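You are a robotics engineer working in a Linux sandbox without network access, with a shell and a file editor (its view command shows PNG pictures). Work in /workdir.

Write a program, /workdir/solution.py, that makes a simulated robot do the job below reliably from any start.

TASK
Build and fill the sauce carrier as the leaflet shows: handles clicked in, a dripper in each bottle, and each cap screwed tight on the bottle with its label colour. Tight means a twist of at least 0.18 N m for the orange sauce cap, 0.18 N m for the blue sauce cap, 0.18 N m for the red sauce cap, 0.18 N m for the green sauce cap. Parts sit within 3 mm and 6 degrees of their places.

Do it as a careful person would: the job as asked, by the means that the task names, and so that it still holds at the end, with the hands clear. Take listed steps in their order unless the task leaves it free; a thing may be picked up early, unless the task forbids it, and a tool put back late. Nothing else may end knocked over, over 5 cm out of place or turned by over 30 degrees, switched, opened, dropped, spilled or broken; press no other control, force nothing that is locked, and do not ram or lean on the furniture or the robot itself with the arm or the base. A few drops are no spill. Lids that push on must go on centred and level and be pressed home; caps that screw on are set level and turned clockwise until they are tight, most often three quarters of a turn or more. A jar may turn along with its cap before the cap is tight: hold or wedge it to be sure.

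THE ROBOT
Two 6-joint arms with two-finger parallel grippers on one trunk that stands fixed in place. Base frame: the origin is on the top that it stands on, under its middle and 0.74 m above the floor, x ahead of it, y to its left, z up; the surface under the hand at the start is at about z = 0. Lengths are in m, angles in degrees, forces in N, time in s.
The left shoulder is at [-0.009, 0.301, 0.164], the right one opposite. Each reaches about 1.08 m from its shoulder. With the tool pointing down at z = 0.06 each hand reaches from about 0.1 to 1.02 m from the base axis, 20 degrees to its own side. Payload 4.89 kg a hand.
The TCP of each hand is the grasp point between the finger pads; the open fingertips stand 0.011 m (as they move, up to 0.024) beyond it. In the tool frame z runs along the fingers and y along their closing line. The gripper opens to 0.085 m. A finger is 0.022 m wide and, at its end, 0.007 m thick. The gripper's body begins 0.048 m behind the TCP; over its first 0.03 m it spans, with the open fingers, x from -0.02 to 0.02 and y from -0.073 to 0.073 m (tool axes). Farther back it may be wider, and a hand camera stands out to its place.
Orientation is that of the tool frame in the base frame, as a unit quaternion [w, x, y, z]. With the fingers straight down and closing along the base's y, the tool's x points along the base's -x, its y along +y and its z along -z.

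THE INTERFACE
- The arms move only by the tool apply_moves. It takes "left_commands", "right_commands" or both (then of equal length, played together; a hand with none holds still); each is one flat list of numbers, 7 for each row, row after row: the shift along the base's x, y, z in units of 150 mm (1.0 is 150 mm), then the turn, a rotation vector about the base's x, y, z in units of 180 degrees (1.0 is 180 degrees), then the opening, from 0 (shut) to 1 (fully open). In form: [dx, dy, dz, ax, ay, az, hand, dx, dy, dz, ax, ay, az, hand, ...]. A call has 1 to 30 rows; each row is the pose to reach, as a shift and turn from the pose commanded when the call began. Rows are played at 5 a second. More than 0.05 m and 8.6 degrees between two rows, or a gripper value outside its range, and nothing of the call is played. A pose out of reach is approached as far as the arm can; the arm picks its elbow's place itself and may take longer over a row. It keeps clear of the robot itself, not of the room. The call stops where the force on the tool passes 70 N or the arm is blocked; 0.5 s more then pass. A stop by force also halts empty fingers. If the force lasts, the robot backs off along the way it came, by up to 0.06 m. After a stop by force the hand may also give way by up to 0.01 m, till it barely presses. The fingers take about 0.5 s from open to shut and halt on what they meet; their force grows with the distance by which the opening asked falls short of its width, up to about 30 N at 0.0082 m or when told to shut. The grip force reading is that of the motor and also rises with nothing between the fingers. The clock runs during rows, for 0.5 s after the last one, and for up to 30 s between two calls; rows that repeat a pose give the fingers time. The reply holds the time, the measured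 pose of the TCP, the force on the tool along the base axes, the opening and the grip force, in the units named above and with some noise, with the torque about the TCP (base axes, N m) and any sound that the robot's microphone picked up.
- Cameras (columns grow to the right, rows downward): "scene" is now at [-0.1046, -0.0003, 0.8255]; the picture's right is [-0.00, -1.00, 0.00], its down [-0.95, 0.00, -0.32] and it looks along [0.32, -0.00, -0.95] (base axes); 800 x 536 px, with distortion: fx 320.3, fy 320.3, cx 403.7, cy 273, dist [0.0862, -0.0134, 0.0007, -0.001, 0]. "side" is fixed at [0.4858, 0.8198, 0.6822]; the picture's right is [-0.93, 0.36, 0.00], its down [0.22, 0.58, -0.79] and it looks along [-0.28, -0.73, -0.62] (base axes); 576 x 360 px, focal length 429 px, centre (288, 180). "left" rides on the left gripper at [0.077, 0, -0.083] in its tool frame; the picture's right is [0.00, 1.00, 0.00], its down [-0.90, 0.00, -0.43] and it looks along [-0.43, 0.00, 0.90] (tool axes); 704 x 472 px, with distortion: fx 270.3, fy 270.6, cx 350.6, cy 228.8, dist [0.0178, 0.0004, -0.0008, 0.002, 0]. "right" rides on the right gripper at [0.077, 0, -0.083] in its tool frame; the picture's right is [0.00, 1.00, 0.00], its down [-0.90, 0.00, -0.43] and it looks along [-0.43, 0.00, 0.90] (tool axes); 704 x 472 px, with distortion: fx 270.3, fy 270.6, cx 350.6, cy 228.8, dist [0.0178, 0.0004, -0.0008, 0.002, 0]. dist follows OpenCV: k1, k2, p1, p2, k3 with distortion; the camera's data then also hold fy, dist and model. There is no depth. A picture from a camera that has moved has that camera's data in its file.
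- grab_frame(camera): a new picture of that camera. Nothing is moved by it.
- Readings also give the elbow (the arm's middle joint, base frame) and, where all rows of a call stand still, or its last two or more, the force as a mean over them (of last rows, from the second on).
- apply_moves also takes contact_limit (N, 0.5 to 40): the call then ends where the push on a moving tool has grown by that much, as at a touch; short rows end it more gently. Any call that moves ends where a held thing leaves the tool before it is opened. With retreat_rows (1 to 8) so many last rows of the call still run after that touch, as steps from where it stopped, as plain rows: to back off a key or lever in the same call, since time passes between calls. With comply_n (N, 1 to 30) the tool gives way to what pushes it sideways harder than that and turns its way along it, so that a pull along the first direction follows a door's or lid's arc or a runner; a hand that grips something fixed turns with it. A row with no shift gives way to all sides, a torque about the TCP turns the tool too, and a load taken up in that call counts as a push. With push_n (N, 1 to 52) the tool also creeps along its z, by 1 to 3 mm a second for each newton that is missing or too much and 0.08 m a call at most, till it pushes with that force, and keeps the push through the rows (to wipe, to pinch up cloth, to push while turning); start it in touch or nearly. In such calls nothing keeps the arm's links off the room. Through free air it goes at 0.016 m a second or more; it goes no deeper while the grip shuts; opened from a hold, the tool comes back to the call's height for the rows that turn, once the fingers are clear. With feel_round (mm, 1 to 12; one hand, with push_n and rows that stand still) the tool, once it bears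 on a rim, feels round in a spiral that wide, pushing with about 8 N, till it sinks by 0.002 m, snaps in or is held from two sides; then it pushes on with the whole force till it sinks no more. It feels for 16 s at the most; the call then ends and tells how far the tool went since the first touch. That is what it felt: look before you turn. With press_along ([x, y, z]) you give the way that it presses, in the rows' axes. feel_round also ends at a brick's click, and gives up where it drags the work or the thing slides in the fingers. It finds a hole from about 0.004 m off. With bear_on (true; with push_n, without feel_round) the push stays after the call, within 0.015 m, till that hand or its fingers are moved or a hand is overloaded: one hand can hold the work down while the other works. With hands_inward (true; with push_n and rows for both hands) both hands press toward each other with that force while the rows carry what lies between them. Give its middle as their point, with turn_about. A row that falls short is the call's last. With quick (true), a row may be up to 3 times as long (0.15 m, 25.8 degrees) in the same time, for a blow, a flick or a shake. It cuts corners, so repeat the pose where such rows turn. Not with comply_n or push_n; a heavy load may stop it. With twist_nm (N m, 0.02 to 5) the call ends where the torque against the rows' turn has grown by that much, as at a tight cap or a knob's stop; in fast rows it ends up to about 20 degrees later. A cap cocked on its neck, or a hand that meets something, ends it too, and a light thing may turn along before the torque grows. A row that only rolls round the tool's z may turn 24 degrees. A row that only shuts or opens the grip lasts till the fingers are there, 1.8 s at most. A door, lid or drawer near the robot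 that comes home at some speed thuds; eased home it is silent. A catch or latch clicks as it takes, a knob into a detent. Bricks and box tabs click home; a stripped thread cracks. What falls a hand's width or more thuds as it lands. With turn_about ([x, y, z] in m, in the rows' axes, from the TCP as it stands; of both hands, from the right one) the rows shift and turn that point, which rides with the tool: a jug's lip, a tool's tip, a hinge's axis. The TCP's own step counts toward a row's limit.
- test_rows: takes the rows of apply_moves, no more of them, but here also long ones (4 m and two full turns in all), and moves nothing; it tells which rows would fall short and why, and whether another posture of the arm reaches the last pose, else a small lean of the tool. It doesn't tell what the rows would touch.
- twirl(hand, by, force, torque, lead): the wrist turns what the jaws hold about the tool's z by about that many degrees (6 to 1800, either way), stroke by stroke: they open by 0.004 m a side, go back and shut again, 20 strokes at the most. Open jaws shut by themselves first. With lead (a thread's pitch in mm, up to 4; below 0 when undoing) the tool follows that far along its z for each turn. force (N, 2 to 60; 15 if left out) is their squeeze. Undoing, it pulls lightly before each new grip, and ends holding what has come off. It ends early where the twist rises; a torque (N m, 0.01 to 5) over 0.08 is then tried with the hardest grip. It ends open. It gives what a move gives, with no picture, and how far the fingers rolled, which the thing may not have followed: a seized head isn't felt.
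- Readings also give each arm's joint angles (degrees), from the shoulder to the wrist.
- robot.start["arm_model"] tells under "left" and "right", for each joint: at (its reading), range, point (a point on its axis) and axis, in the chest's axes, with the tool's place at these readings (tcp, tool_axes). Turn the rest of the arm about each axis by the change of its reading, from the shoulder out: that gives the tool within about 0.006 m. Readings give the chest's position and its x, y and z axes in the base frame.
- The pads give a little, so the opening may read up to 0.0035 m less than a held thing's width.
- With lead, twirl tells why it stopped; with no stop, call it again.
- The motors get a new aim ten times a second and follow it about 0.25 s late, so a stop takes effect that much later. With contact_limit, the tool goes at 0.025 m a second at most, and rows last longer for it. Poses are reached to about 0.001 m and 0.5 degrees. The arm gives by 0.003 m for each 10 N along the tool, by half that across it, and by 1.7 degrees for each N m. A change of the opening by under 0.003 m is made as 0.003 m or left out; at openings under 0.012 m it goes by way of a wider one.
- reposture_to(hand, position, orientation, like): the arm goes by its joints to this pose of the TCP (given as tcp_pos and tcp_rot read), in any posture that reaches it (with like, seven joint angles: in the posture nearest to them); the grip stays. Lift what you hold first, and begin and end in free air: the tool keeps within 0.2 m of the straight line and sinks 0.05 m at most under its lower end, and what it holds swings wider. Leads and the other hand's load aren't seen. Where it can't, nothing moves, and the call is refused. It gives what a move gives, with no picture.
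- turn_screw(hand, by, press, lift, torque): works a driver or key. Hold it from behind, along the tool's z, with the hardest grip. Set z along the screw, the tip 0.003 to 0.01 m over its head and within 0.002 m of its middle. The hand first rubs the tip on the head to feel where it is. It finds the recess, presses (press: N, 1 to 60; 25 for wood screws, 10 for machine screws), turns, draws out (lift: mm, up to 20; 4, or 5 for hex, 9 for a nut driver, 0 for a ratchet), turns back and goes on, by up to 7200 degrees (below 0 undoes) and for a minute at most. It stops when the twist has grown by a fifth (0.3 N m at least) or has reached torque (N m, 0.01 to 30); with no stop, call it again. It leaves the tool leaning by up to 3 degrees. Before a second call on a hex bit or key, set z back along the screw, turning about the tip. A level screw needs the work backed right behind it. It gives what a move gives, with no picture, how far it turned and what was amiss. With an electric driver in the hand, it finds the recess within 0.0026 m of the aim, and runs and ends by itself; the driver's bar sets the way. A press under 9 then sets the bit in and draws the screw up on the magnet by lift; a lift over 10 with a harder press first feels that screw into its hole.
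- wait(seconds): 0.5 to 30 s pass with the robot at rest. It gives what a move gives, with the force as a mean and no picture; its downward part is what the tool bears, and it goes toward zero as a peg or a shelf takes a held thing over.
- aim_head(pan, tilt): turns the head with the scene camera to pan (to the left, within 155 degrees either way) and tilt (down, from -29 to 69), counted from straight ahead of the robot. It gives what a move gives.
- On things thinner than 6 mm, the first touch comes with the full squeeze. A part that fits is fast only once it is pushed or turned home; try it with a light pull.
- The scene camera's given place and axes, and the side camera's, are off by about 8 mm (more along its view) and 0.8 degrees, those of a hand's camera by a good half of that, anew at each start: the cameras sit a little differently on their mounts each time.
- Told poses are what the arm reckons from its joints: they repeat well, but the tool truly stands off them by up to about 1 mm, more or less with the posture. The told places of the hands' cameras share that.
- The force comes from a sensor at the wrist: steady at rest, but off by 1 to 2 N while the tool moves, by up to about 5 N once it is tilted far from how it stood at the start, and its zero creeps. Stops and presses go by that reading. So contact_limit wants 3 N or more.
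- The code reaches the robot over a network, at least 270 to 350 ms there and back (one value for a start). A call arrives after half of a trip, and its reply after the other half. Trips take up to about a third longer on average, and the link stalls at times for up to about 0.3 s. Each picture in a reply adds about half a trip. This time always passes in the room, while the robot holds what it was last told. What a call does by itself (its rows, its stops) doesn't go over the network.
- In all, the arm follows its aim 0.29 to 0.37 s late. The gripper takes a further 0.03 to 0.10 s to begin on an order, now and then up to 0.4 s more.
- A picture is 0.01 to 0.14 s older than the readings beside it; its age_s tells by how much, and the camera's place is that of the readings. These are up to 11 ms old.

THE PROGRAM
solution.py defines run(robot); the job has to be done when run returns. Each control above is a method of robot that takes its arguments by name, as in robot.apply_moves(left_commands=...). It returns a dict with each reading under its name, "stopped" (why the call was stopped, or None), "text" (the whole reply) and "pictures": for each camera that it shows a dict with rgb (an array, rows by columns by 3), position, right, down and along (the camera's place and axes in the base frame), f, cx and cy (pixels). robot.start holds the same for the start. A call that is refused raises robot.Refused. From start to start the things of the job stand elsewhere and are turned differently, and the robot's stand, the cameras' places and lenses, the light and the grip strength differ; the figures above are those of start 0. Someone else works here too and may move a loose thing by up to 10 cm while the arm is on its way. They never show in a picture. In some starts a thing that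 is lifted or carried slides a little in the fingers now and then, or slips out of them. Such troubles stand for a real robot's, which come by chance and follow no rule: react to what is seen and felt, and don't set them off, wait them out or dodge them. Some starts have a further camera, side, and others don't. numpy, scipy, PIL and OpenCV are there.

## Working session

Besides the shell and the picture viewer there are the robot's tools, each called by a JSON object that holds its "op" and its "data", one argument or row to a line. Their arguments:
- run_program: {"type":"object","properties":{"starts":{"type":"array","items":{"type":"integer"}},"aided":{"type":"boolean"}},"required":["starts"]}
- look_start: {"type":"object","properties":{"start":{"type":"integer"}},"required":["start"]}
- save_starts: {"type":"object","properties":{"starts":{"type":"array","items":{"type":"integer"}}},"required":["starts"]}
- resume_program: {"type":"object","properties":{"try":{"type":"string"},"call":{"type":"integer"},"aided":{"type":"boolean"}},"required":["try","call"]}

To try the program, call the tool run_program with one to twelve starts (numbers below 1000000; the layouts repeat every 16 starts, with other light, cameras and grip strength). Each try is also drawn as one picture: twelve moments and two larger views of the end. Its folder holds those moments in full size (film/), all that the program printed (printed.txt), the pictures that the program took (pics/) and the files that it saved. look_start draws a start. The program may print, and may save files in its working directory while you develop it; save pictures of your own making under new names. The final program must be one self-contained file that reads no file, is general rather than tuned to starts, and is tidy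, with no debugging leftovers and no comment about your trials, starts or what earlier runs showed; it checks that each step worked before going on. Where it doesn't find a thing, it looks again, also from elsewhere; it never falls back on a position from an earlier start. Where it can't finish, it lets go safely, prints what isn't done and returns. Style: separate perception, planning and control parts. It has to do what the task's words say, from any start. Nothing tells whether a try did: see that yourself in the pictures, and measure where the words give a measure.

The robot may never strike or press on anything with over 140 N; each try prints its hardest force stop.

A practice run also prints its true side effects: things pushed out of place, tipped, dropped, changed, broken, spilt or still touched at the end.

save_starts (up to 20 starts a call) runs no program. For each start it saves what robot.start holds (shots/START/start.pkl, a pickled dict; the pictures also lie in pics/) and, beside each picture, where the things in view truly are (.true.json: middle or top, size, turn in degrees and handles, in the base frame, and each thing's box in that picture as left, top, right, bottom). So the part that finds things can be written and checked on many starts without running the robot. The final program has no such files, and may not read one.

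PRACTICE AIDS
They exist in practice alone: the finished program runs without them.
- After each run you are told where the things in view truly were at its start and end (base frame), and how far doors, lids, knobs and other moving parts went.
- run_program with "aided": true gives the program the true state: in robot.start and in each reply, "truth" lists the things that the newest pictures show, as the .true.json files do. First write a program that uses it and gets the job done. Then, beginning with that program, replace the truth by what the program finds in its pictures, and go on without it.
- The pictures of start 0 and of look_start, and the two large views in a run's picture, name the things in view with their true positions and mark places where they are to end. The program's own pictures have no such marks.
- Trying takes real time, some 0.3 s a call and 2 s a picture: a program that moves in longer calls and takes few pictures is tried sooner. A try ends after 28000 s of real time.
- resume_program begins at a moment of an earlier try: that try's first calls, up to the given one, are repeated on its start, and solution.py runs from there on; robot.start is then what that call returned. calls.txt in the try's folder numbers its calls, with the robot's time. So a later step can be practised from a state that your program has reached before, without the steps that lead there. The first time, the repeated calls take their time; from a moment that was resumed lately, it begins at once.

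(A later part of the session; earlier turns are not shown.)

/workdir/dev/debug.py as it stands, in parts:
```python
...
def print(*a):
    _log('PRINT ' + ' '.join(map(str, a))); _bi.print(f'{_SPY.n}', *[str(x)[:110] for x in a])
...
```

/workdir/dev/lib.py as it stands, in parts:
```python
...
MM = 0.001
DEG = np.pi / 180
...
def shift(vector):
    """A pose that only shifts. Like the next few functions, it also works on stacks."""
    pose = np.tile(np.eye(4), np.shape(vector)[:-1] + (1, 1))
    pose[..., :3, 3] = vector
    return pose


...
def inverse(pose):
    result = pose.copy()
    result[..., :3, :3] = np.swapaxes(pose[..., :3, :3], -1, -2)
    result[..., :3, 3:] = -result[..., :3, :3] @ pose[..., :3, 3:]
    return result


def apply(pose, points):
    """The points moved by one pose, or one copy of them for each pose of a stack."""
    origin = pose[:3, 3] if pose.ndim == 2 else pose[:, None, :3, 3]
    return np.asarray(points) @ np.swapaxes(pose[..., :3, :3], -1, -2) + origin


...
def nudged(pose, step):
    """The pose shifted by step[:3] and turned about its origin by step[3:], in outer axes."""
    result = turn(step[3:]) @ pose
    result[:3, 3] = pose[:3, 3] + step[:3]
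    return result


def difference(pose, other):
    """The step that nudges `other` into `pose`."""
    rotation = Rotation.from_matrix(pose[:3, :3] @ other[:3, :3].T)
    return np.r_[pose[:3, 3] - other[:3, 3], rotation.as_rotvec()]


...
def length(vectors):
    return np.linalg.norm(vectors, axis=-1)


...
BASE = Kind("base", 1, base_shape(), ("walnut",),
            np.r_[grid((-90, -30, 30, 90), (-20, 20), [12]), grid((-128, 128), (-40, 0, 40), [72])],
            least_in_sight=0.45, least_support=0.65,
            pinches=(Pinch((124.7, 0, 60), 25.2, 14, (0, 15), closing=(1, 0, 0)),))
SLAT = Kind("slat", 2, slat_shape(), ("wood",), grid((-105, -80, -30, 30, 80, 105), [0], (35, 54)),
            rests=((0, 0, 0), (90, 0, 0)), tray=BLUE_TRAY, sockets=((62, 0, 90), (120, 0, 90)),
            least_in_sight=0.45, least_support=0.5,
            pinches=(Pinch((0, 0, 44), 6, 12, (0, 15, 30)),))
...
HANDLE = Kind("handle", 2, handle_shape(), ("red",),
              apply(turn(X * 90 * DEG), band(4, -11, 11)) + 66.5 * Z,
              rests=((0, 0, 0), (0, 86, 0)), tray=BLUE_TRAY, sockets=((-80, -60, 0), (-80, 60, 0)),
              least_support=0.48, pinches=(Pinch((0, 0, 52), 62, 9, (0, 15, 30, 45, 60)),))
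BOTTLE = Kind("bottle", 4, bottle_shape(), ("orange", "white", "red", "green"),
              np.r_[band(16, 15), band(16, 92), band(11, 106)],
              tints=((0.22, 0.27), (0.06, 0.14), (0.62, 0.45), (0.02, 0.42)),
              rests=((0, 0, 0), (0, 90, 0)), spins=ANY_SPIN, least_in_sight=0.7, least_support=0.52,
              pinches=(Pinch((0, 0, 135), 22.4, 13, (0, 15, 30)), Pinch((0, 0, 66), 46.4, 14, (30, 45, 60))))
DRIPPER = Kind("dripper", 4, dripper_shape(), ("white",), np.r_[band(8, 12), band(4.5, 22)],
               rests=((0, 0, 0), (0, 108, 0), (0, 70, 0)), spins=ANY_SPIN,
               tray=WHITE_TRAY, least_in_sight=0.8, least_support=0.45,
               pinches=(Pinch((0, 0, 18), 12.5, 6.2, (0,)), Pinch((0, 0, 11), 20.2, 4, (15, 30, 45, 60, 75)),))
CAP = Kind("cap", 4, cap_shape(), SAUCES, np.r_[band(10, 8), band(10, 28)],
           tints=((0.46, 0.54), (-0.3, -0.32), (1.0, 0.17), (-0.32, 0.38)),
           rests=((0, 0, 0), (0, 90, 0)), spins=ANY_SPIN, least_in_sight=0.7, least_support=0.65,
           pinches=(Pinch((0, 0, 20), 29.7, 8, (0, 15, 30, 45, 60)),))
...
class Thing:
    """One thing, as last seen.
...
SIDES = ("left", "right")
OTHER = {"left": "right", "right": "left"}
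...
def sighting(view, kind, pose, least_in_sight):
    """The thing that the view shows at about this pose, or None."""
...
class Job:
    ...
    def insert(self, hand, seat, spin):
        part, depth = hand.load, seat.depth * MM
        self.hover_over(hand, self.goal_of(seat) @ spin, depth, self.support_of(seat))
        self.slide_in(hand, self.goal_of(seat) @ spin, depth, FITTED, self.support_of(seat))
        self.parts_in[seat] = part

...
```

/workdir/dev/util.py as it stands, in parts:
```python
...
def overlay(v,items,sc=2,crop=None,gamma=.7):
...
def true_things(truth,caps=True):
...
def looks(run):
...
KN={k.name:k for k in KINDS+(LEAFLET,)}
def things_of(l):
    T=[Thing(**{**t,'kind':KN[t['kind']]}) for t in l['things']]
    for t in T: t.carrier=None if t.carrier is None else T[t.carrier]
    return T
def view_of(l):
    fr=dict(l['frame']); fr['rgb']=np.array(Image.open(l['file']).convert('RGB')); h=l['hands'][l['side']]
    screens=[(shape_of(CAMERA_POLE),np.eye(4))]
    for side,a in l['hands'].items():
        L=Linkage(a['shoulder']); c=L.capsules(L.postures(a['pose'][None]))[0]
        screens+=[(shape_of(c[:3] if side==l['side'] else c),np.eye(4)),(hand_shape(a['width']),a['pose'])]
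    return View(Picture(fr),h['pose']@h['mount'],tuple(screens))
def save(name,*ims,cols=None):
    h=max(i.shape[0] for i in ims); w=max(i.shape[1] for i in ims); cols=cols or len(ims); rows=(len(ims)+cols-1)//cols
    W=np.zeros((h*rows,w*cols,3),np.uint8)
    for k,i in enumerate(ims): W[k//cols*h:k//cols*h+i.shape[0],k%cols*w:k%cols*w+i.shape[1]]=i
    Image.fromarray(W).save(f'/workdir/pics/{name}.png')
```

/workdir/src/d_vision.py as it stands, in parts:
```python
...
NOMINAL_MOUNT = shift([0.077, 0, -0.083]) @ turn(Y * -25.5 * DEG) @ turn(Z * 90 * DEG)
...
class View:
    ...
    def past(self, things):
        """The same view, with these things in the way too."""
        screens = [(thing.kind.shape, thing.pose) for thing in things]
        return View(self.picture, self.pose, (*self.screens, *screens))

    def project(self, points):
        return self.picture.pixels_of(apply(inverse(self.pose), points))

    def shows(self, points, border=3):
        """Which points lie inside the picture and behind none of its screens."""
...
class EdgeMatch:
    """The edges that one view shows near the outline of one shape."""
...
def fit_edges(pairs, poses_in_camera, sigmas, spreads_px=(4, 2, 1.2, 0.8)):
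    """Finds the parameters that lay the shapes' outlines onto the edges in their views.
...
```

```bash
cd /workdir && for s in 5 12 13 15; do echo "== $s"; grep -E "inhand|PRINT|pick_up <" runs/016_start$s/log.txt | cut -c1-130; done; sed -n '/pick_up </,/slipped/p' runs/016_start5/log.txt | head -22 | grep -v route | cut -c1-150
```

```text
== 5
45 150 pick_up < slat [397.  451.9   4. ] y90.0 up1.00 loose> T(left w6 lean0 c0.57)
52 167 PRINT Setback: the slat slipped out of the fingers.
55 172 pick_up < slat [396.4 449.6   4. ] y89.8 up1.00 loose> T(left w6 lean0 c0.54)
62 184   inhand slat [ 0.21  0.   -0.29  0.   -0.26  0.  ] sup0.71 true-est[ 0.8  0.4 -1.1] yaw-90.0 tilt0
65 191   inhand slat [-6.46  0.    0.79  0.   -5.64  0.  ] sup0.33 true-est[-3.   0.7  0.8] yaw159.0 tilt1
140 302 PRINT Setback: the slat does not go down into its place.
141 302   inhand slat [ 9.11  0.    1.38  0.   13.42  0.  ] sup0.38 true-est[-0.9  0.5  2.7] yaw160.0 tilt15
144 309   inhand slat [-0.15  0.   -0.15  0.   -0.22  0.  ] sup0.71 true-est[ 0.5 -2.3  2.2] yaw-90.0 tilt1
213 411 PRINT Stopped, because the slat does not go down into its place. Not done: slat, slat, divider, divider, divider, orange b
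== 12
35 89 pick_up < slat [396.2 648.4   4. ] y90.3 up1.00 loose> T(left w6 lean0 c0.56)
45 109   inhand slat [ 0.13  0.   -0.22  0.    0.33  0.  ] sup0.86 true-est[0.6 1.1 0.3] yaw-90.0 tilt0
48 116   inhand slat [-1.22  0.    0.32  0.   -0.97  0.  ] sup0.73 true-est[0.3 0.6 0.5] yaw-171.0 tilt1
135 241 PRINT Setback: the slat does not go down into its place.
136 241   inhand slat [ -4.34   0.    -0.93   0.   -17.74   0.  ] sup0.62 true-est[6.2 1.3 1.9] yaw-170.0 tilt15
139 247   inhand slat [-9.55  0.   -6.87  0.   -5.07  0.  ] sup0.77 true-est[ 0.1 -2.7 -4.3] yaw-90.0 tilt3
209 350 PRINT Stopped, because the slat does not go down into its place. Not done: slat, slat, divider, divider, divider, orange b
== 13
32 96 pick_up < slat [397.  449.7   4. ] y89.9 up1.00 loose> T(left w6 lean0 c0.64)
40 116   inhand slat [ 0.54 -0.   -0.19 -0.    0.07  0.  ] sup0.84 true-est[-0.1  0.1 -0.7] yaw-90.0 tilt0
43 122   inhand slat [-1.47  0.    0.97  0.   -1.32 -0.  ] sup0.74 true-est[-1.   0.9  1.4] yaw-17.0 tilt0
121 231 PRINT Setback: the slat does not go down into its place.
122 231   inhand slat [-0.96 -0.    0.13 -0.    0.32  0.  ] sup0.65 true-est[-1.7  0.3  1.8] yaw-17.0 tilt4
125 238   inhand slat [ 1.52 -0.   -0.88 -0.    1.32  0.  ] sup0.84 true-est[0.1 1.7 0.9] yaw-90.0 tilt3
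131 253 pick_up < slat [397.  449.7   4. ] y89.9 up1.00 loose> T(left w6 lean0 c0.52)
142 268   inhand slat [ 0.22 -0.   -0.36 -0.   -0.    0.  ] sup0.83 true-est[-0.1 -0.  -0.8] yaw-90.0 tilt0
145 274   inhand slat [-1.4   0.    1.11 -0.   -1.18 -0.  ] sup0.72 true-est[-0.4  0.8  0.8] yaw-17.0 tilt0
151 292 pick_up < slat [455.  449.6   4. ] y89.9 up1.00 loose> T(left w6 lean0 c0.56)
162 310   inhand slat [-0.41  0.    0.45  0.   -0.54  0.  ] sup0.83 true-est[ 0.5 -0.1  0.7] yaw-90.0 tilt0
165 317   inhand slat [-0.9   0.    0.51  0.   -0.76  0.  ] sup0.69 true-est[-0.4 -0.   0.8] yaw163.0 tilt1
165 317 PRINT Setback: the base is not where it should be.
166 317   inhand slat [-0.6   0.    0.55  0.   -0.46  0.  ] sup0.65 true-est[-0.7  1.1  1.4] yaw163.0 tilt1
169 325   inhand slat [0.12 0.   0.02 0.   0.13 0.  ] sup0.81 true-est[ 0.1 -1.4  2. ] yaw-90.0 tilt2
218 398 pick_up < slat [455.  449.6   4. ] y89.9 up1.00 loose> T(left w6 lean0 c0.56)
226 412   inhand slat [-0.85  0.    0.58  0.   -0.73  0.  ] sup0.80 true-est[-0.5 -0.7  1.1] yaw-90.0 tilt0
229 420   inhand slat [-0.98  0.    0.36  0.   -0.82  0.  ] sup0.69 true-est[-1.2  1.   0.8] yaw162.0 tilt1
229 420 PRINT Setback: the base is not where it should be.
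230 420   inhand slat [-0.76  0.    0.54  0.   -0.62  0.  ] sup0.65 true-est[-1.6  1.1  1.3] yaw162.0 tilt1
233 428   inhand slat [0.14 0.   0.04 0.   0.11 0.  ] sup0.79 true-est[-0.3 -1.8  1.8] yaw-90.0 tilt2
281 500 pick_up < slat [455.  449.6   4. ] y89.9 up1.00 loose> T(left w6 lean0 c0.56)
287 513 PRINT Setback: the slat slipped out of the fingers.
290 517 pick_up < slat [454.7 448.2   4. ] y90.1 up1.00 loose> T(left w6 lean0 c0.52)
298 530   inhand slat [-1.66  0.    0.27  0.   -0.4   0.  ] sup0.82 true-est[-0.6 -0.1  0.3] yaw-90.0 tilt0
301 537   inhand slat [-1.1   0.    0.65  0.   -0.81  0.  ] sup0.72 true-est[-1.   0.1  0.5] yaw162.0 tilt1
301 537 PRINT Setback: the base is not where it should be.
302 537   inhand slat [-0.73  0.    0.74  0.   -0.53  0.  ] sup0.67 true-est[-1.5  0.3  1.3] yaw162.0 tilt1
305 546   inhand slat [ 0.2   0.   -0.02  0.    0.21  0.  ] sup0.81 true-est[-0.7 -1.1  2.4] yaw-90.0 tilt2
382 652 PRINT Stopped, because the slat does not go down into its place. Not done: slat, divider, divider, divider, orange bottle,
== 15
37 120 pick_up < slat [396.6 549.7   4. ] y90.0 up1.00 loose> T(left w6 lean0 c0.63)
51 154   inhand slat [ 0.68  0.   -0.06  0.    0.58  0.  ] sup0.82 true-est[0.5 0.9 0.4] yaw-90.0 tilt0
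54 161   inhand slat [-5.12  0.    6.37  0.   -4.46  0.  ] sup0.54 true-est[-2.6  0.9  1.2] yaw156.0 tilt1
126 268 PRINT Setback: the slat does not go down into its place.
127 268   inhand slat [ 9.55  0.    0.76  0.   13.57  0.  ] sup0.65 true-est[-1.9  1.2  3.3] yaw156.0 tilt15
130 276   inhand slat [ 0.69  0.   -0.98  0.    0.37  0.  ] sup0.72 true-est[ 0.6 -1.7  2.4] yaw-90.0 tilt2
170 340 pick_up < slat [396.6 549.7   4. ] y90.0 up1.00 loose> T(left w6 lean0 c0.51)
179 353   inhand slat [0.05 0.   0.05 0.   0.12 0.  ] sup0.84 true-est[ 0.3  0.1 -0.2] yaw-90.0 tilt0
182 361   inhand slat [-3.99  0.    2.53  0.   -3.18  0.  ] sup0.51 true-est[-1.9  0.5  2.8] yaw156.0 tilt0
256 471 PRINT Setback: the slat does not go down into its place.
257 471   inhand slat [ 8.39  0.   -2.31  0.   13.67  0.  ] sup0.63 true-est[-1.1  0.2  1.3] yaw156.0 tilt15
260 478   inhand slat [ 1.67  0.   -0.65  0.    1.06  0.  ] sup0.83 true-est[-0.1 -0.7  0.9] yaw-90.0 tilt1
280 513 pick_up < slat [396.6 549.7   4. ] y90.0 up1.00 loose> T(left w6 lean0 c0.52)
287 523   inhand slat [ 1.02  0.   -0.74  0.    0.68  0.  ] sup0.85 true-est[ 0.4  1.3 -0.3] yaw-90.0 tilt0
290 531   inhand slat [-6.15  0.    0.95  0.   -5.5   0.  ] sup0.47 true-est[-2.3  1.1  0.3] yaw156.0 tilt1
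371 649 PRINT Setback: the slat does not go down into its place.
372 649   inhand slat [ 6.77  0.    0.57  0.   11.9   0.  ] sup0.62 true-est[-2.5  1.6  2.1] yaw155.0 tilt15
375 656   inhand slat [ 0.09  0.   -0.2   0.   -0.1   0.  ] sup0.78 true-est[-0.2 -2.7  1.5] yaw-90.0 tilt3
446 762 PRINT Stopped, because the slat does not go down into its place. Not done: slat, slat, divider, divider, divider, orange b
45 150 pick_up < slat [397.  451.9   4. ] y90.0 up1.00 loose> T(left w6 lean0 c0.57)
45 150 reach_for left < slat [397.  451.9   4. ] y90.0 up1.00 loose> [-0.   0.  56.3] 0.0200
46 157   mv l n11  p[396.8 452.  130.1] w20.4 F[-0.8 -0.3  0.1] T[ 0.06 -0.11 -0.01] 
47 157   update cpu0.2 
47 157   closeup True < slat [396.7 450.4   4. ] y89.8 up1.00 loose> moved[-0.31 -1.55 -0.21] sup0.67 true-est[ 0.3 -0.4  0.5] yaw-90.0 tilt0
48 159   mv l n3  p[396.5 449.6 100.4] w20.4 F[0.4 0.  0.4] T[0.   0.05 0.01] 
49 162   mv l n10 {'contact_limit': 6} p[397.  450.5  60.6] w20.4 F[-0.1  0.1 -0.1] T[-0.01 -0.02  0.  ] 
50 164   mv l n1  p[396.8 450.3  59.7] w20.4 F[-0.2  0.5  0. ] T[-0.08 -0.02  0.01] 
51 165   mv l n2  p[396.8 450.4  59.7] w6.0 F[-0.4  0.6  0.2] T[-0.09 -0.06  0.  ] 
52 167   mv l n5  p[396.8 450.5 120.2] w0.0 F[-0.7  0.3  0.2] T[-0.04 -0.09 -0.01] {'stopped': 'stopped in row 5 (left hand): the held thing left the 
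52 167 PRINT Setback: the slat slipped out of the fingers.
55 172 pick_up < slat [396.4 449.6   4. ] y89.8 up1.00 loose> T(left w6 lean0 c0.54)
55 172 reach_for left < slat [396.4 449.6   4. ] y89.8 up1.00 loose> [-0.   0.  56.3] 0.0200
56 175   mv l n6  p[396.1 449.1 130.5] w19.9 F[-0.3 -0.2 -0.1] T[ 0.03 -0.05 -0.01] 
57 175   update cpu0.2 
57 175   closeup True < slat [396.3 449.1   4. ] y89.7 up1.00 loose> moved[-0.   -0.01 -0.  ] sup0.65 true-est[ 0.9 -0.1  0.5] yaw-90.0 tilt0
58 178   mv l n3  p[395.8 449.3 100.3] w19.9 F[-0.2  0.9  0.5] T[-0.13 -0.03  0.01] 
59 180   mv l n9 {'contact_limit': 6} p[396.  449.3  60.1] w19.9 F[-1.1  0.   0.7] T[ 0.01 -0.17  0.  ] 
```

```bash
cd /workdir && cat >> dev/util.py <<'E'
_LC={}
def look(run,n):
    if run not in _LC: _LC[run]=looks(run)
    return next(l for l in _LC[run] if l['n']==n)
E
cat > /tmp/a.py <<'E'
import sys; sys.path.insert(0,'/workdir/dev')
from util import *
ims=[]
for s,n in ((5,62),(5,65),(15,51),(15,54),(1,80),(7,89)):
    l=look(f'016_start{s}',n); v=view_of(l); h=l['hands']['left']
    ims.append(overlay(v,[(SLAT.shape,h['pose']@h['load_pose'])][:s<7],2,(290,0,410,472),1))
save('a',*ims)
E
python /tmp/a.py
```

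```text
(no output)
```

View /workdir/pics/a.png

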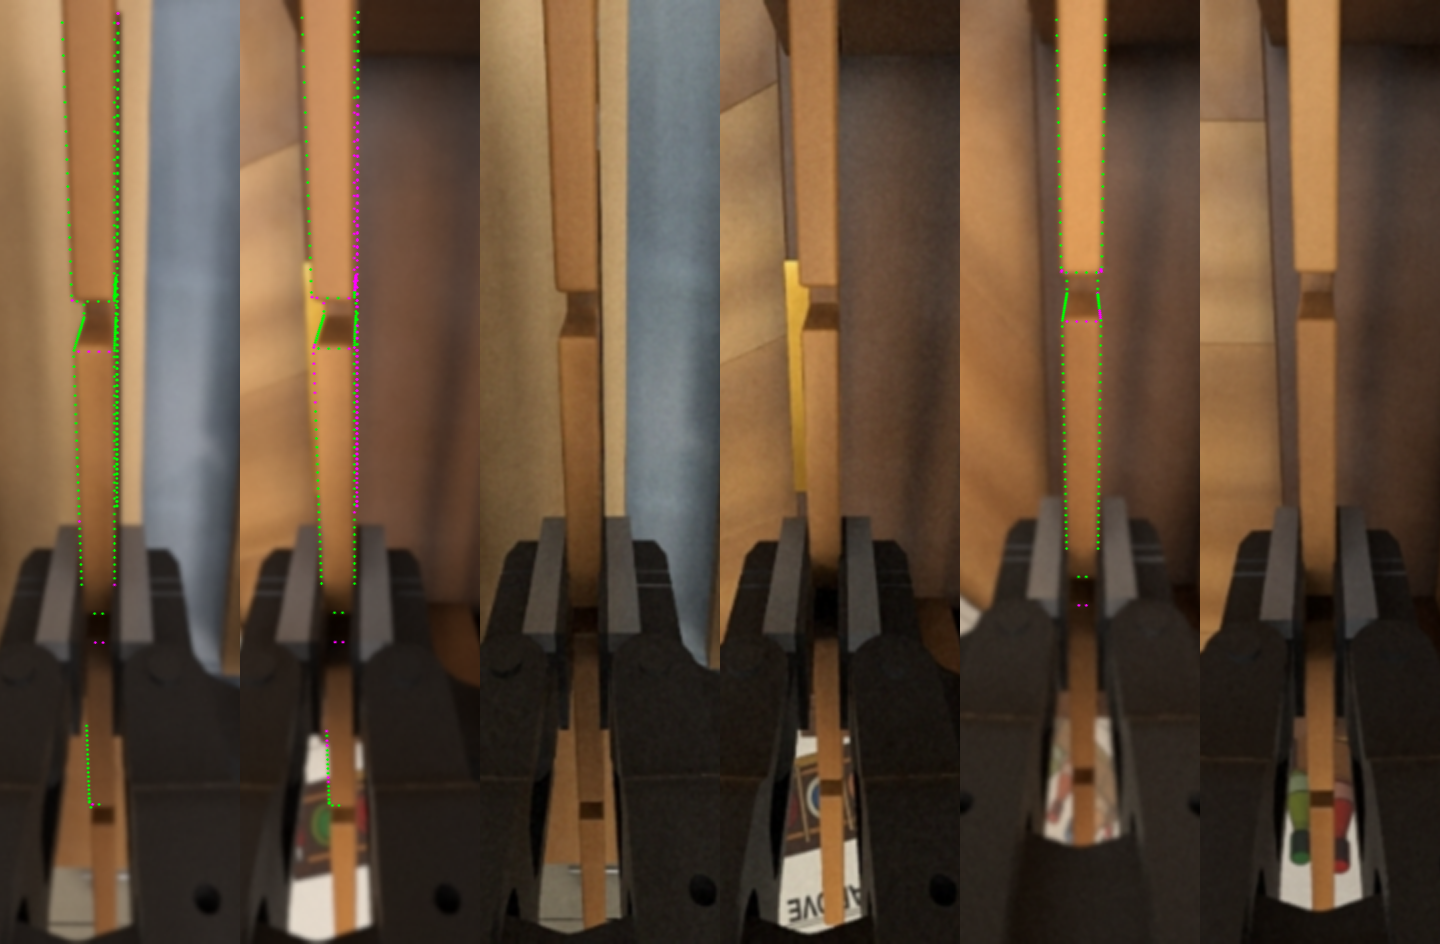

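```bash
cd /workdir && cat > dev/slides.py <<'E'
from util import *
def true_of(l,t):
    w={'cap':' cap'}.get(t.kind.name,t.kind.name); c=[x for x in l['truth'] or [] if w in x['name']]
    x=min(c,key=lambda x:length(np.array(x['centre'])-t.middle),default=None)
    return x if x and length(np.array(x['centre'])-t.middle)<.03 else None
def carries(run):
    """lists of (look, hand dict, kind, first load_pose) for the first two looks of each carry"""
    out=[]; prev=None
    for l in looks(run):
        h=l['hands'][l['side']]
        if h['load'] is None: prev=None; continue
        if prev is None: prev=[]; out.append(prev); first=h['load_pose']
        if len(prev)<2: prev.append((l,h,KN[l['things'][h['load']]['kind']],first))
    return out
if __name__=='__main__':
  for d in sorted(glob.glob(f'/workdir/runs/{sys.argv[1]}_start*')):
    run=d.split('/')[-1]; o=[]
    for c in carries(run):
        s=''
        for l,h,k,first in c:
            x=true_of(l,Thing(k,h['pose']@first))
            if x is None: continue
            dlt=(apply(inverse(h['pose']),x['centre'])-apply(first,k.shape.middle))*1000
            s+=f"[{l['n']}:{dlt[0]:.1f},{dlt[1]:.1f},{dlt[2]:.1f},t{x.get('tilt',0)}]" if length(dlt)>1.6 or x.get('tilt',0)>1 else '.'
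        o.append(k.name[:2]+s)
    print(run,' '.join(o))
E
cd dev; python slides.py 016
```

```text
016_start1 sl.. sl.. sl.. sl.. sl..
016_start10 sl.. sl.. di[79:8.0,-0.3,0.3,t0][82:8.2,0.3,-0.5,t2] di[180:7.8,0.2,0.2,t0][183:7.8,-0.2,0.2,t4] di.. di.. di.. di.. di..
016_start11 
016_start12 sl..
016_start13 sl.. sl.. sl.. sl.. sl..
016_start14 sl.. sl.. di.. di.. di.. bo.. bo.. bo.. bo.. dr.[206:-0.4,-0.1,-0.0,t3] dr.[313:0.2,0.1,-0.2,t3] dr.. dr.[351:-0.4,0.5,-0.1,t2] dr.[462:-1.0,-0.5,0.1,t2] dr.. dr.[677:0.8,0.1,0.6,t2] dr.[699:-0.0,0.1,0.6,t2] ca
016_start15 sl.[54:0.2,-0.2,5.2,t1] sl.. sl..
016_start2 
016_start3 sl.. sl.. di.. di.. di.. di.. bo.. bo.. bo.. bo.. dr.[302:0.0,-0.3,1.0,t3] dr.. dr[385:-0.7,0.5,1.6,t0][389:-1.3,-0.2,0.9,t5] dr.[414:-0.1,-0.3,0.5,t3] dr.[433:-0.5,-0.0,-0.4,t4] ca
016_start5 sl..
016_start7 sl.. sl.. sl.. sl.. sl..
016_start8 sl.. sl.. di.. di.. di.. bo.. bo.. bo.. bo.. dr.[213:-0.5,-0.4,0.1,t4] dr.[232:-1.0,0.5,0.0,t4] dr.[250:-0.2,0.0,-0.6,t2] dr.[360:-1.5,-0.2,-0.7,t3] dr.[393:-0.4,-0.2,-0.1,t2] dr.. ca
```

```bash
cd /workdir && grep -E "inhand dripper|closeup.*(dripper|bottle)|slide_in|PRINT" runs/016_start8/log.txt | awk '$1>195 && $1<540' | cut -c1-170; awk '$1>=250 && $1<=268' runs/016_start8/log.txt | grep -E "mv|->" | cut -c1-140
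```

```text
201 444   closeup True < dripper [369.2  40.4   4. ] y0.0 up1.00 loose> moved[-0.01 -0.    0.  ] sup0.66 true-est[ 0.8 -0.4  0. ] yaw-90.0 tilt0
210 457   inhand dripper [-6.43  0.    9.15 -0.    4.03  0.  ] sup0.73 true-est[-4.3  5.   8.3] yaw-91.0 tilt0
213 463   inhand dripper [-0.02  0.   -0.1   0.   -0.   -0.  ] sup0.80 true-est[-7.3  1.   8.5] yaw-57.0 tilt4
213 463   closeup True <orange bottle [404.7 316.8  12. ] y63.7 up1.00 fitted> moved[-0.58 -0.27  0.  ] sup0.77 true-est[ 1.3 -0.8  0. ] yaw-25.0 tilt0
213 463 slide_in left [404.7 316.8 145. ] 0.0090 fitted <orange bottle [404.7 316.8  12. ] y63.7 up1.00 fitted>
224 483   closeup True < dripper [439.5  40.4   4. ] y0.0 up1.00 loose> moved[0.64 0.25 0.  ] sup0.62 true-est[ 0.5 -0.4  0. ] yaw-90.0 tilt0
229 492   inhand dripper [-5.97  0.    8.37 -0.    3.6  -0.  ] sup0.73 true-est[-3.8  3.9  7.7] yaw-91.0 tilt1
232 498   inhand dripper [ 0.08  0.   -0.02  0.    0.08  0.  ] sup0.73 true-est[-5.8  1.7  8. ] yaw-58.0 tilt4
232 498   closeup True <blue bottle [366.7 275.7  12. ] y33.7 up1.00 fitted> moved[-0.82  1.3   0.  ] sup0.88 true-est[ 1.3 -0.7  0. ] yaw-57.0 tilt0
232 498 slide_in left [366.7 275.7 145. ] 0.0090 fitted <blue bottle [366.7 275.7  12. ] y33.7 up1.00 fitted>
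239 513   closeup True < dripper [300.1  40.7   4. ] y0.0 up1.00 loose> moved[0.49 0.35 0.  ] sup0.70 true-est[-0.1 -0.7  0. ] yaw-90.0 tilt0
247 526   inhand dripper [-3.22  0.    4.21  0.    1.85 -0.  ] sup0.78 true-est[-2.6  1.8  4.6] yaw-90.0 tilt0
250 531   inhand dripper [ 0.16  0.    0.06  0.    0.1  -0.  ] sup0.65 true-est[-3.3  0.7  4.7] yaw-56.0 tilt2
250 531   closeup True <red bottle [329.5 231.9  12. ] y63.7 up1.00 fitted> moved[-0.25  0.32  0.  ] sup0.77 true-est[1.5 0.1 0. ] yaw-52.0 tilt0
250 531 slide_in left [329.5 231.9 145. ] 0.0090 fitted <red bottle [329.5 231.9  12. ] y63.7 up1.00 fitted>
336 649 PRINT Setback: the dripper does not go down into its place.
337 649   inhand dripper [ 0.01  0.   -0.09 -0.    0.14  0.  ] sup0.73 true-est[-3.9  0.9  5.2] yaw-56.0 tilt0
340 654   inhand dripper [-0.04  0.   -0.06 -0.    0.18  0.  ] sup0.76 true-est[-2.2  2.5  4.7] yaw-90.0 tilt0
340 654 slide_in left [299.6  40.3   4. ] 0.0080 loose None
348 672   closeup True < dripper [297.1  43.3   4. ] y0.0 up1.00 loose> moved[-0.01  0.    0.  ] sup0.70 true-est[ 0.9 -0.3  0. ] yaw-89.0 tilt0
357 686   inhand dripper [-4.73  0.    6.34 -0.    3.51 -0.  ] sup0.78 true-est[-2.6  3.1  6.2] yaw-89.0 tilt1
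360 690   inhand dripper [-0.01  0.    0.01 -0.   -0.   -0.  ] sup0.74 true-est[-4.3  0.6  6.9] yaw-55.0 tilt3
360 690   closeup True <red bottle [329.  231.9  12. ] y63.7 up1.00 fitted> moved[-0.07 -0.09  0.  ] sup0.76 true-est[2.  0.1 0. ] yaw-52.0 tilt0
360 690 slide_in left [329.  231.9 145. ] 0.0090 fitted <red bottle [329.  231.9  12. ] y63.7 up1.00 fitted>
381 725   closeup True < dripper [229.5  40.6   4. ] y0.0 up1.00 loose> moved[-0.52  0.31  0.  ] sup0.65 true-est[ 0.5 -0.6  0. ] yaw-90.0 tilt0
390 738   inhand dripper [-3.42  0.    4.47  0.    1.69 -0.  ] sup0.71 true-est[-3.   2.7  4.5] yaw-90.0 tilt0
393 743   inhand dripper [-0.01  0.    0.07  0.    0.05  0.  ] sup0.69 true-est[-3.5  0.5  4.5] yaw-57.0 tilt2
393 743   closeup True <green bottle [290.2 188.9  12. ] y33.6 up1.00 fitted> moved[-1.9 -0.1  0. ] sup0.78 true-est[ 0.8 -0.9  0. ] yaw-56.0 tilt0
393 743 slide_in left [290.2 188.9 145. ] 0.0090 fitted <green bottle [290.2 188.9  12. ] y33.6 up1.00 fitted>
476 858 PRINT Setback: the dripper does not go down into its place.
477 858   inhand dripper [-0.09  0.    0.02 -0.    0.07  0.  ] sup0.76 true-est[-3.5  1.   4.6] yaw-56.0 tilt1
480 863   inhand dripper [ 0.    0.    0.07 -0.    0.09 -0.  ] sup0.76 true-est[-2.   2.4  4.7] yaw-90.0 tilt1
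480 863 slide_in left [230.   40.3   4. ] 0.0080 loose None
492 886   closeup True < dripper [227.   42.5   4. ] y0.0 up1.00 loose> moved[-0.01 -0.    0.  ] sup0.71 true-est[-0.  -0.5  0. ] yaw-90.0 tilt0
497 894   inhand dripper [-4.    0.    3.98  0.   -0.25  0.  ] sup0.78 true-est[-2.1  1.8  4.6] yaw-90.0 tilt0
500 899   inhand dripper [ 0.01  0.    0.05 -0.    0.05  0.  ] sup0.68 true-est[-3.   0.6  3.8] yaw-56.0 tilt0
500 899   closeup True <green bottle [290.4 188.8  12. ] y33.6 up1.00 fitted> moved[ 0.15 -0.05  0.  ] sup0.78 true-est[ 0.6 -0.8  0. ] yaw-56.0 tilt0
500 899 slide_in left [290.4 188.8 145. ] 0.0090 fitted <green bottle [290.4 188.8  12. ] y33.6 up1.00 fitted>
251 533   mv l n3  p[324.9 232.7 208.9] w12.0 F[-0.4 -0.2  0.1] T[ 0.02 -0.05  0.01] 
252 535   mv l n4 {'contact_limit': 5} p[325.5 232.9 198.5] w12.0 F[-0.5 -0.4  0.2] T[ 0.06 -0.07  0.01] 
253 538   mv l n10 {'contact_limit': 6} p[326.1 233.  190.5] w12.0 F[-0.1 -0.1  0.5] T[ 0.   -0.02  0.  ] {'stopped': 'stopped in row 8 (lef
253 538   lower_load -> 0.0043 cpu0.0
254 539   mv l n2  p[325.7 232.9 193.5] w12.0 F[-0.4  0.  -0.1] T[-0.01 -0.05  0.01] 
255 540   mv l n2 {'contact_limit': 5} p[325.8 232.9 193.5] w12.0 F[-0.1 -0.4 -0.2] T[ 0.04 -0.01  0.01] 
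256 542   mv l n1  p[326.7 233.2 193.6] w12.0 F[-1.  -0.7  0.1] T[ 0.1  -0.13  0.01] 
257 543   mv l n1  p[326.1 232.6 193.6] w12.0 F[-0.5 -0.6  0. ] T[ 0.07 -0.06  0.  ] 
258 544   mv l n1  p[325.6 233.6 193.6] w12.0 F[-0.1 -0.5  0. ] T[0.07 0.   0.01] 
259 545   mv l n1  p[325.5 233.6 193.5] w12.0 F[-0.2 -0.6  0. ] T[ 0.07 -0.03  0.02] 
260 547   mv l n7 {'contact_limit': 6} p[325.9 233.4 190.6] w12.0 F[-0.7 -0.3  0.4] T[ 0.04 -0.1   0.01] {'stopped': 'stopped in row 5 (left
260 547   lower_load -> 0.0044 cpu0.0
261 548   mv l n2  p[325.6 233.6 193.7] w12.0 F[-0.6 -0.5 -0.6] T[ 0.07 -0.08  0.  ] 
262 550   mv l n2 {'contact_limit': 5} p[325.7 233.6 193.7] w12.0 F[-0.3 -0.1 -0.5] T[-0.01 -0.04  0.  ] 
263 551   mv l n1  p[325.  233.  193.6] w12.0 F[-0.1 -0.4 -0.1] T[ 0.04  0.01 -0.01] 
264 552   mv l n1  p[324.8 233.1 193.4] w12.0 F[-0.5 -0.2  0. ] T[ 0.03 -0.06  0.  ] 
265 553   mv l n1  p[325.6 234.6 193.4] w12.0 F[-0.1 -0.3 -0.4] T[0.05 0.   0.  ] 
266 554   mv l n1  p[324.6 233.1 193.3] w12.0 F[-0.4 -0.5 -0.2] T[ 0.07 -0.03  0.01] 
267 556   mv l n7 {'contact_limit': 6} p[325.3 233.  190.7] w12.0 F[-0.1 -0.5  0.3] T[ 0.06 -0.02  0.01] {'stopped': 'stopped in row 5 (left
267 556   lower_load -> 0.0045 cpu0.0
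268 558   mv l n2  p[325.1 233.1 193.3] w12.0 F[-0.4 -0.4 -0.3] T[ 0.06 -0.05  0.01] 
```

```bash
cd /workdir
grep -E "update" runs/016_start11/log.txt | sed -E 's/[+~-]<[a-z]* (slat|divider|handle|bottle|cap|base|blue tray)[^>]*>[^<]*( [+~-]<)/\2/g' | grep -o -E "^[0-9]+|[+~-]< dripper[^>]*>(s[0-9.]+)?" | tr '\n' ' ' | sed 's/y0.0 up1.00 loose//g'; cat > /tmp/a.py <<'E'
import sys; sys.path.insert(0,'/workdir/dev')
from util import *
ims=[]
for l in looks('016_start11')[1:]:
    v=view_of(l); T=[t for t in true_things(looks('016_start11')[-1]['truth']+looks('016_start11')[1]['truth']) if t.kind is DRIPPER]
    P=[shift([x,-.06,.004]) for x in (.23,.3,.37,.44)]
    if not v.shows(np.array([p[:3,3] for p in P]),30).all(): continue
    o=[]
    for p in P:
        c=v.project(p[None,:3,3]+.01*Z)[0].astype(int); DRIPPER.least_support=0
        t=sighting(v,DRIPPER,p,0); o.append((round(EdgeMatch(v,DRIPPER.shape,p,1).support,2),t and round(t.support,2)))
        ims.append(overlay(v,[],4,(c[0]-22,c[1]-22,c[0]+22,c[1]+22),1))
    print(l['n'],np.array(o,float).tolist())
    if len(ims)>=24: break
save('a',*ims,cols=8)
E
python /tmp/a.py
```

```text
6 12 +< dripper [ 338.1 -234.3   10.3] y-88.8 up0.34 loose>s0.49 15 +< dripper [439.8 -60.2   4. ] >s0.51 18 ~< dripper [ 338.1 -234.3   10.3] y-88.8 up0.34 loose?> 20 22 +< dripper [369.  -59.9   4. ] >s0.53 24 ~< dripper [369.  -59.9   4. ] ?> 26 +< dripper [231.1 -59.3   4. ] >s0.53 29 31 34 36 39 42 45 47 +< dripper [296.8 -62.6   4. ] >s0.60 -< dripper [369.  -59.9   4. ] ?> 50 53 55 58 62 65 68 71 73 75 12 [[0.18, 0.09], [0.17, 0.16], [0.2, 0.2], [0.29, 0.22]]
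15 [[0.27, 0.27], [0.31, 0.37], [0.38, 0.41], [0.5, 0.51]]
20 [[0.37, 0.24], [0.35, 0.24], [0.32, 0.27], [0.26, 0.27]]
24 [[0.33, 0.36], [0.4, 0.45], [0.35, 0.41], [0.44, 0.5]]
45 [[0.23, 0.27], [0.32, 0.57], [0.35, 0.52], [0.38, 0.58]]
47 [[0.4, 0.67], [0.3, 0.61], [0.22, 0.66], [0.17, 0.24]]
```

View /workdir/pics/a.png

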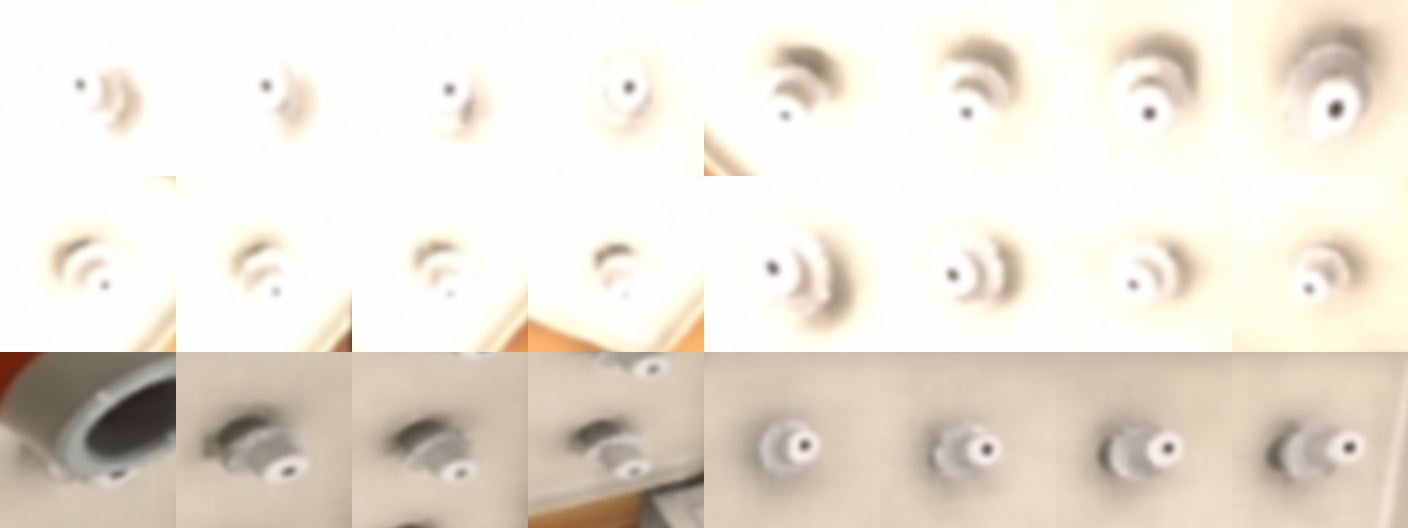

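```bash
cd /workdir && cat > dev/t_bundle.py <<'E'
from util import *
def bundle(run,side,with_fingers=False):
    Ls=[l for l in looks(run) if l['side']==side]; T=things_of(looks(run)[-1]); first=[l for l in looks(run) if l['hands'][l['side']]['width']<.08][:1]
    if first: T=things_of(first[0]); Ls=[l for l in Ls if l['n']<=first[0]['n']]
    M=Ls[-1]['hands'][side]['mount']; marks=[t for t in T if t.kind in (BASE,CAP,HANDLE,SLAT) and not t.doubted]; obs=[]
    for l in Ls[:10]:
        v=view_of(l)
        for i,t in enumerate(marks):
            vv=v.past([o for o in T if o is not t])
            if length(t.middle-v.eye)<.55 and EdgeMatch(vv,t.kind.shape,t.pose,1).in_sight>.5: obs.append((vv,i,l['hands'][side]['pose']))
    def poses(p): 
        m=nudged(M,p[:6]); return [inverse(tool@m)@nudged(marks[i].pose,np.r_[p[6+3*i:8+3*i],0,0,0,p[8+3*i]]) for v,i,tool in obs]
    p=fit_edges([(v,marks[i].kind.shape) for v,i,_ in obs],poses,[1*MM]*3+[1*DEG]*3+[4*MM,4*MM,.5*DEG]*len(marks),(3,2,1.2,.8))
    return p[:6]/U,len(Ls),len(obs),difference(M,NOMINAL_MOUNT)/U
if __name__=='__main__':
  for s in sys.argv[2:]:
    for side in SIDES: print(s,side,*bundle(f'{sys.argv[1]}_start{s}',side))
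E
cd dev; (python t_bundle.py 016 1 3 5 7 8 > /tmp/o1 &  python t_bundle.py 016 10 11 13 14 15 > /tmp/o2; wait); cat /tmp/o1 /tmp/o2
```

```text
1 left [-1.96  0.12 -0.78  0.01  0.54 -0.08] 6 15 [-4.52  0.6  -0.56  0.29 -1.12  0.17]
1 right [-1.39 -0.42  0.1   0.    0.36  0.04] 10 33 [ 3.61 -1.1  -1.08 -0.13 -0.03 -0.38]
3 left [-1.24  0.14 -2.12 -0.11  0.45  0.19] 4 16 [-4.65  1.28 -1.03 -0.16 -0.17  0.26]
3 right [-0.06  0.18 -0.02  0.01 -0.04 -0.11] 1 4 [-2.34 -4.51  0.68  0.06 -0.33 -0.31]
5 left [-0.49  0.08 -0.01 -0.01  0.11 -0.  ] 10 28 [-2.83  4.    5.39 -0.05 -0.31 -0.3 ]
5 right [ 1.61  1.42  1.41  0.15 -0.2   0.03] 6 18 [ 3.77  1.2  -3.04 -0.45  0.11 -0.34]
7 left [ 0.07  0.04 -0.16 -0.09  0.1   0.26] 2 8 [-6.43  0.54  4.98 -0.27 -0.65  0.33]
7 right [-1.68 -0.08 -0.94 -0.02  0.42 -0.06] 9 36 [ 0.26  1.15 -1.06  0.35 -0.32  0.33]
8 left [-0.59 -0.5  -0.24 -0.04  0.12  0.11] 2 7 [ 9.04 -0.23 -8.75 -0.21 -0.62  0.05]
8 right [-0.    0.55  0.78  0.31 -0.04  0.16] 3 13 [ -0.87  -0.83 -12.77   0.44   0.44  -0.27]
10 left [-1.6   0.06 -1.8   0.06  0.21 -0.21] 7 27 [-0.53 -0.46  1.    0.21  0.02 -0.21]
10 right [0. 0. 0. 0. 0. 0.] 1 0 [ 4.24  1.83 -0.81  0.46 -0.15 -0.07]
11 left [-0.82 -0.83 -0.79 -0.19  0.23 -0.27] 10 17 [-1.34  4.45 -2.3   0.43 -0.21  0.26]
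11 right [-1.03  1.69  0.21  0.31  0.17  0.22] 16 29 [-0.6  -1.3  -7.54 -0.76  0.08  0.7 ]
13 left [ 0.16  0.51 -0.15  0.06  0.02 -0.04] 10 32 [-2.89  9.93  4.31 -0.11  0.01  0.03]
13 right [ 0.    0.12  0.11  0.04 -0.06 -0.04] 1 4 [-2.83 -2.68  8.84 -0.78 -0.21  0.07]
14 left [-0.2  -0.22 -0.02 -0.16  0.15  0.11] 2 8 [ 4.9  -1.6  -1.29 -0.22 -0.75  0.  ]
14 right [-0.41  0.19 -1.15  0.    0.1  -0.23] 2 8 [ 1.98  3.92 -2.87 -0.08 -0.07 -0.13]
15 left [-0.74 -0.08 -0.87  0.01  0.09 -0.05] 2 7 [-4.92  3.65  5.42 -0.05 -0.25  0.39]
15 right [ 0.79 -0.08 -0.29 -0.1  -0.01  0.17] 5 14 [-2.59 -0.52 -5.48  0.02  0.45 -0.02]
```

```bash
cd /workdir && cat > /tmp/a.py <<'E'
import sys; sys.path.insert(0,'/workdir/dev')
from util import *
from slides import carries
ims=[]
for s,n in ((8,232),(14,336),(8,549),(14,739)):
    run=f'016_start{s}'; l=look(run,n); v=view_of(l); h=l['hands'][l['side']]; T=things_of(l)
    L=looks(run); nxt=things_of(L[[x['n'] for x in L].index(n)+1])
    first=next(f for c in carries(run) for ll,_,_,f in c if ll['n']==n); ld=T[h['load']]; ld.pose=h['pose']@first
    b=min([t for t in nxt if t.kind is BOTTLE],key=lambda t:length(t.middle-ld.middle))
    ims.append(overlay(v,[],3,(290,170,410,340),1))
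    a=overlay(v.past([t for t in T if t.kind is not BOTTLE]),[(BOTTLE.shape,b.pose)],3,(290,170,410,340),1); c=overlay(v,[(ld.kind.shape,ld.pose)],3,(290,170,410,340),1)
    m=(c!=ims[-1]).any(-1); a[m]=c[m]; ims.append(a)
save('a',*ims[::2],*ims[1::2],cols=4)
E
python /tmp/a.py
```

```text
(no output)
```

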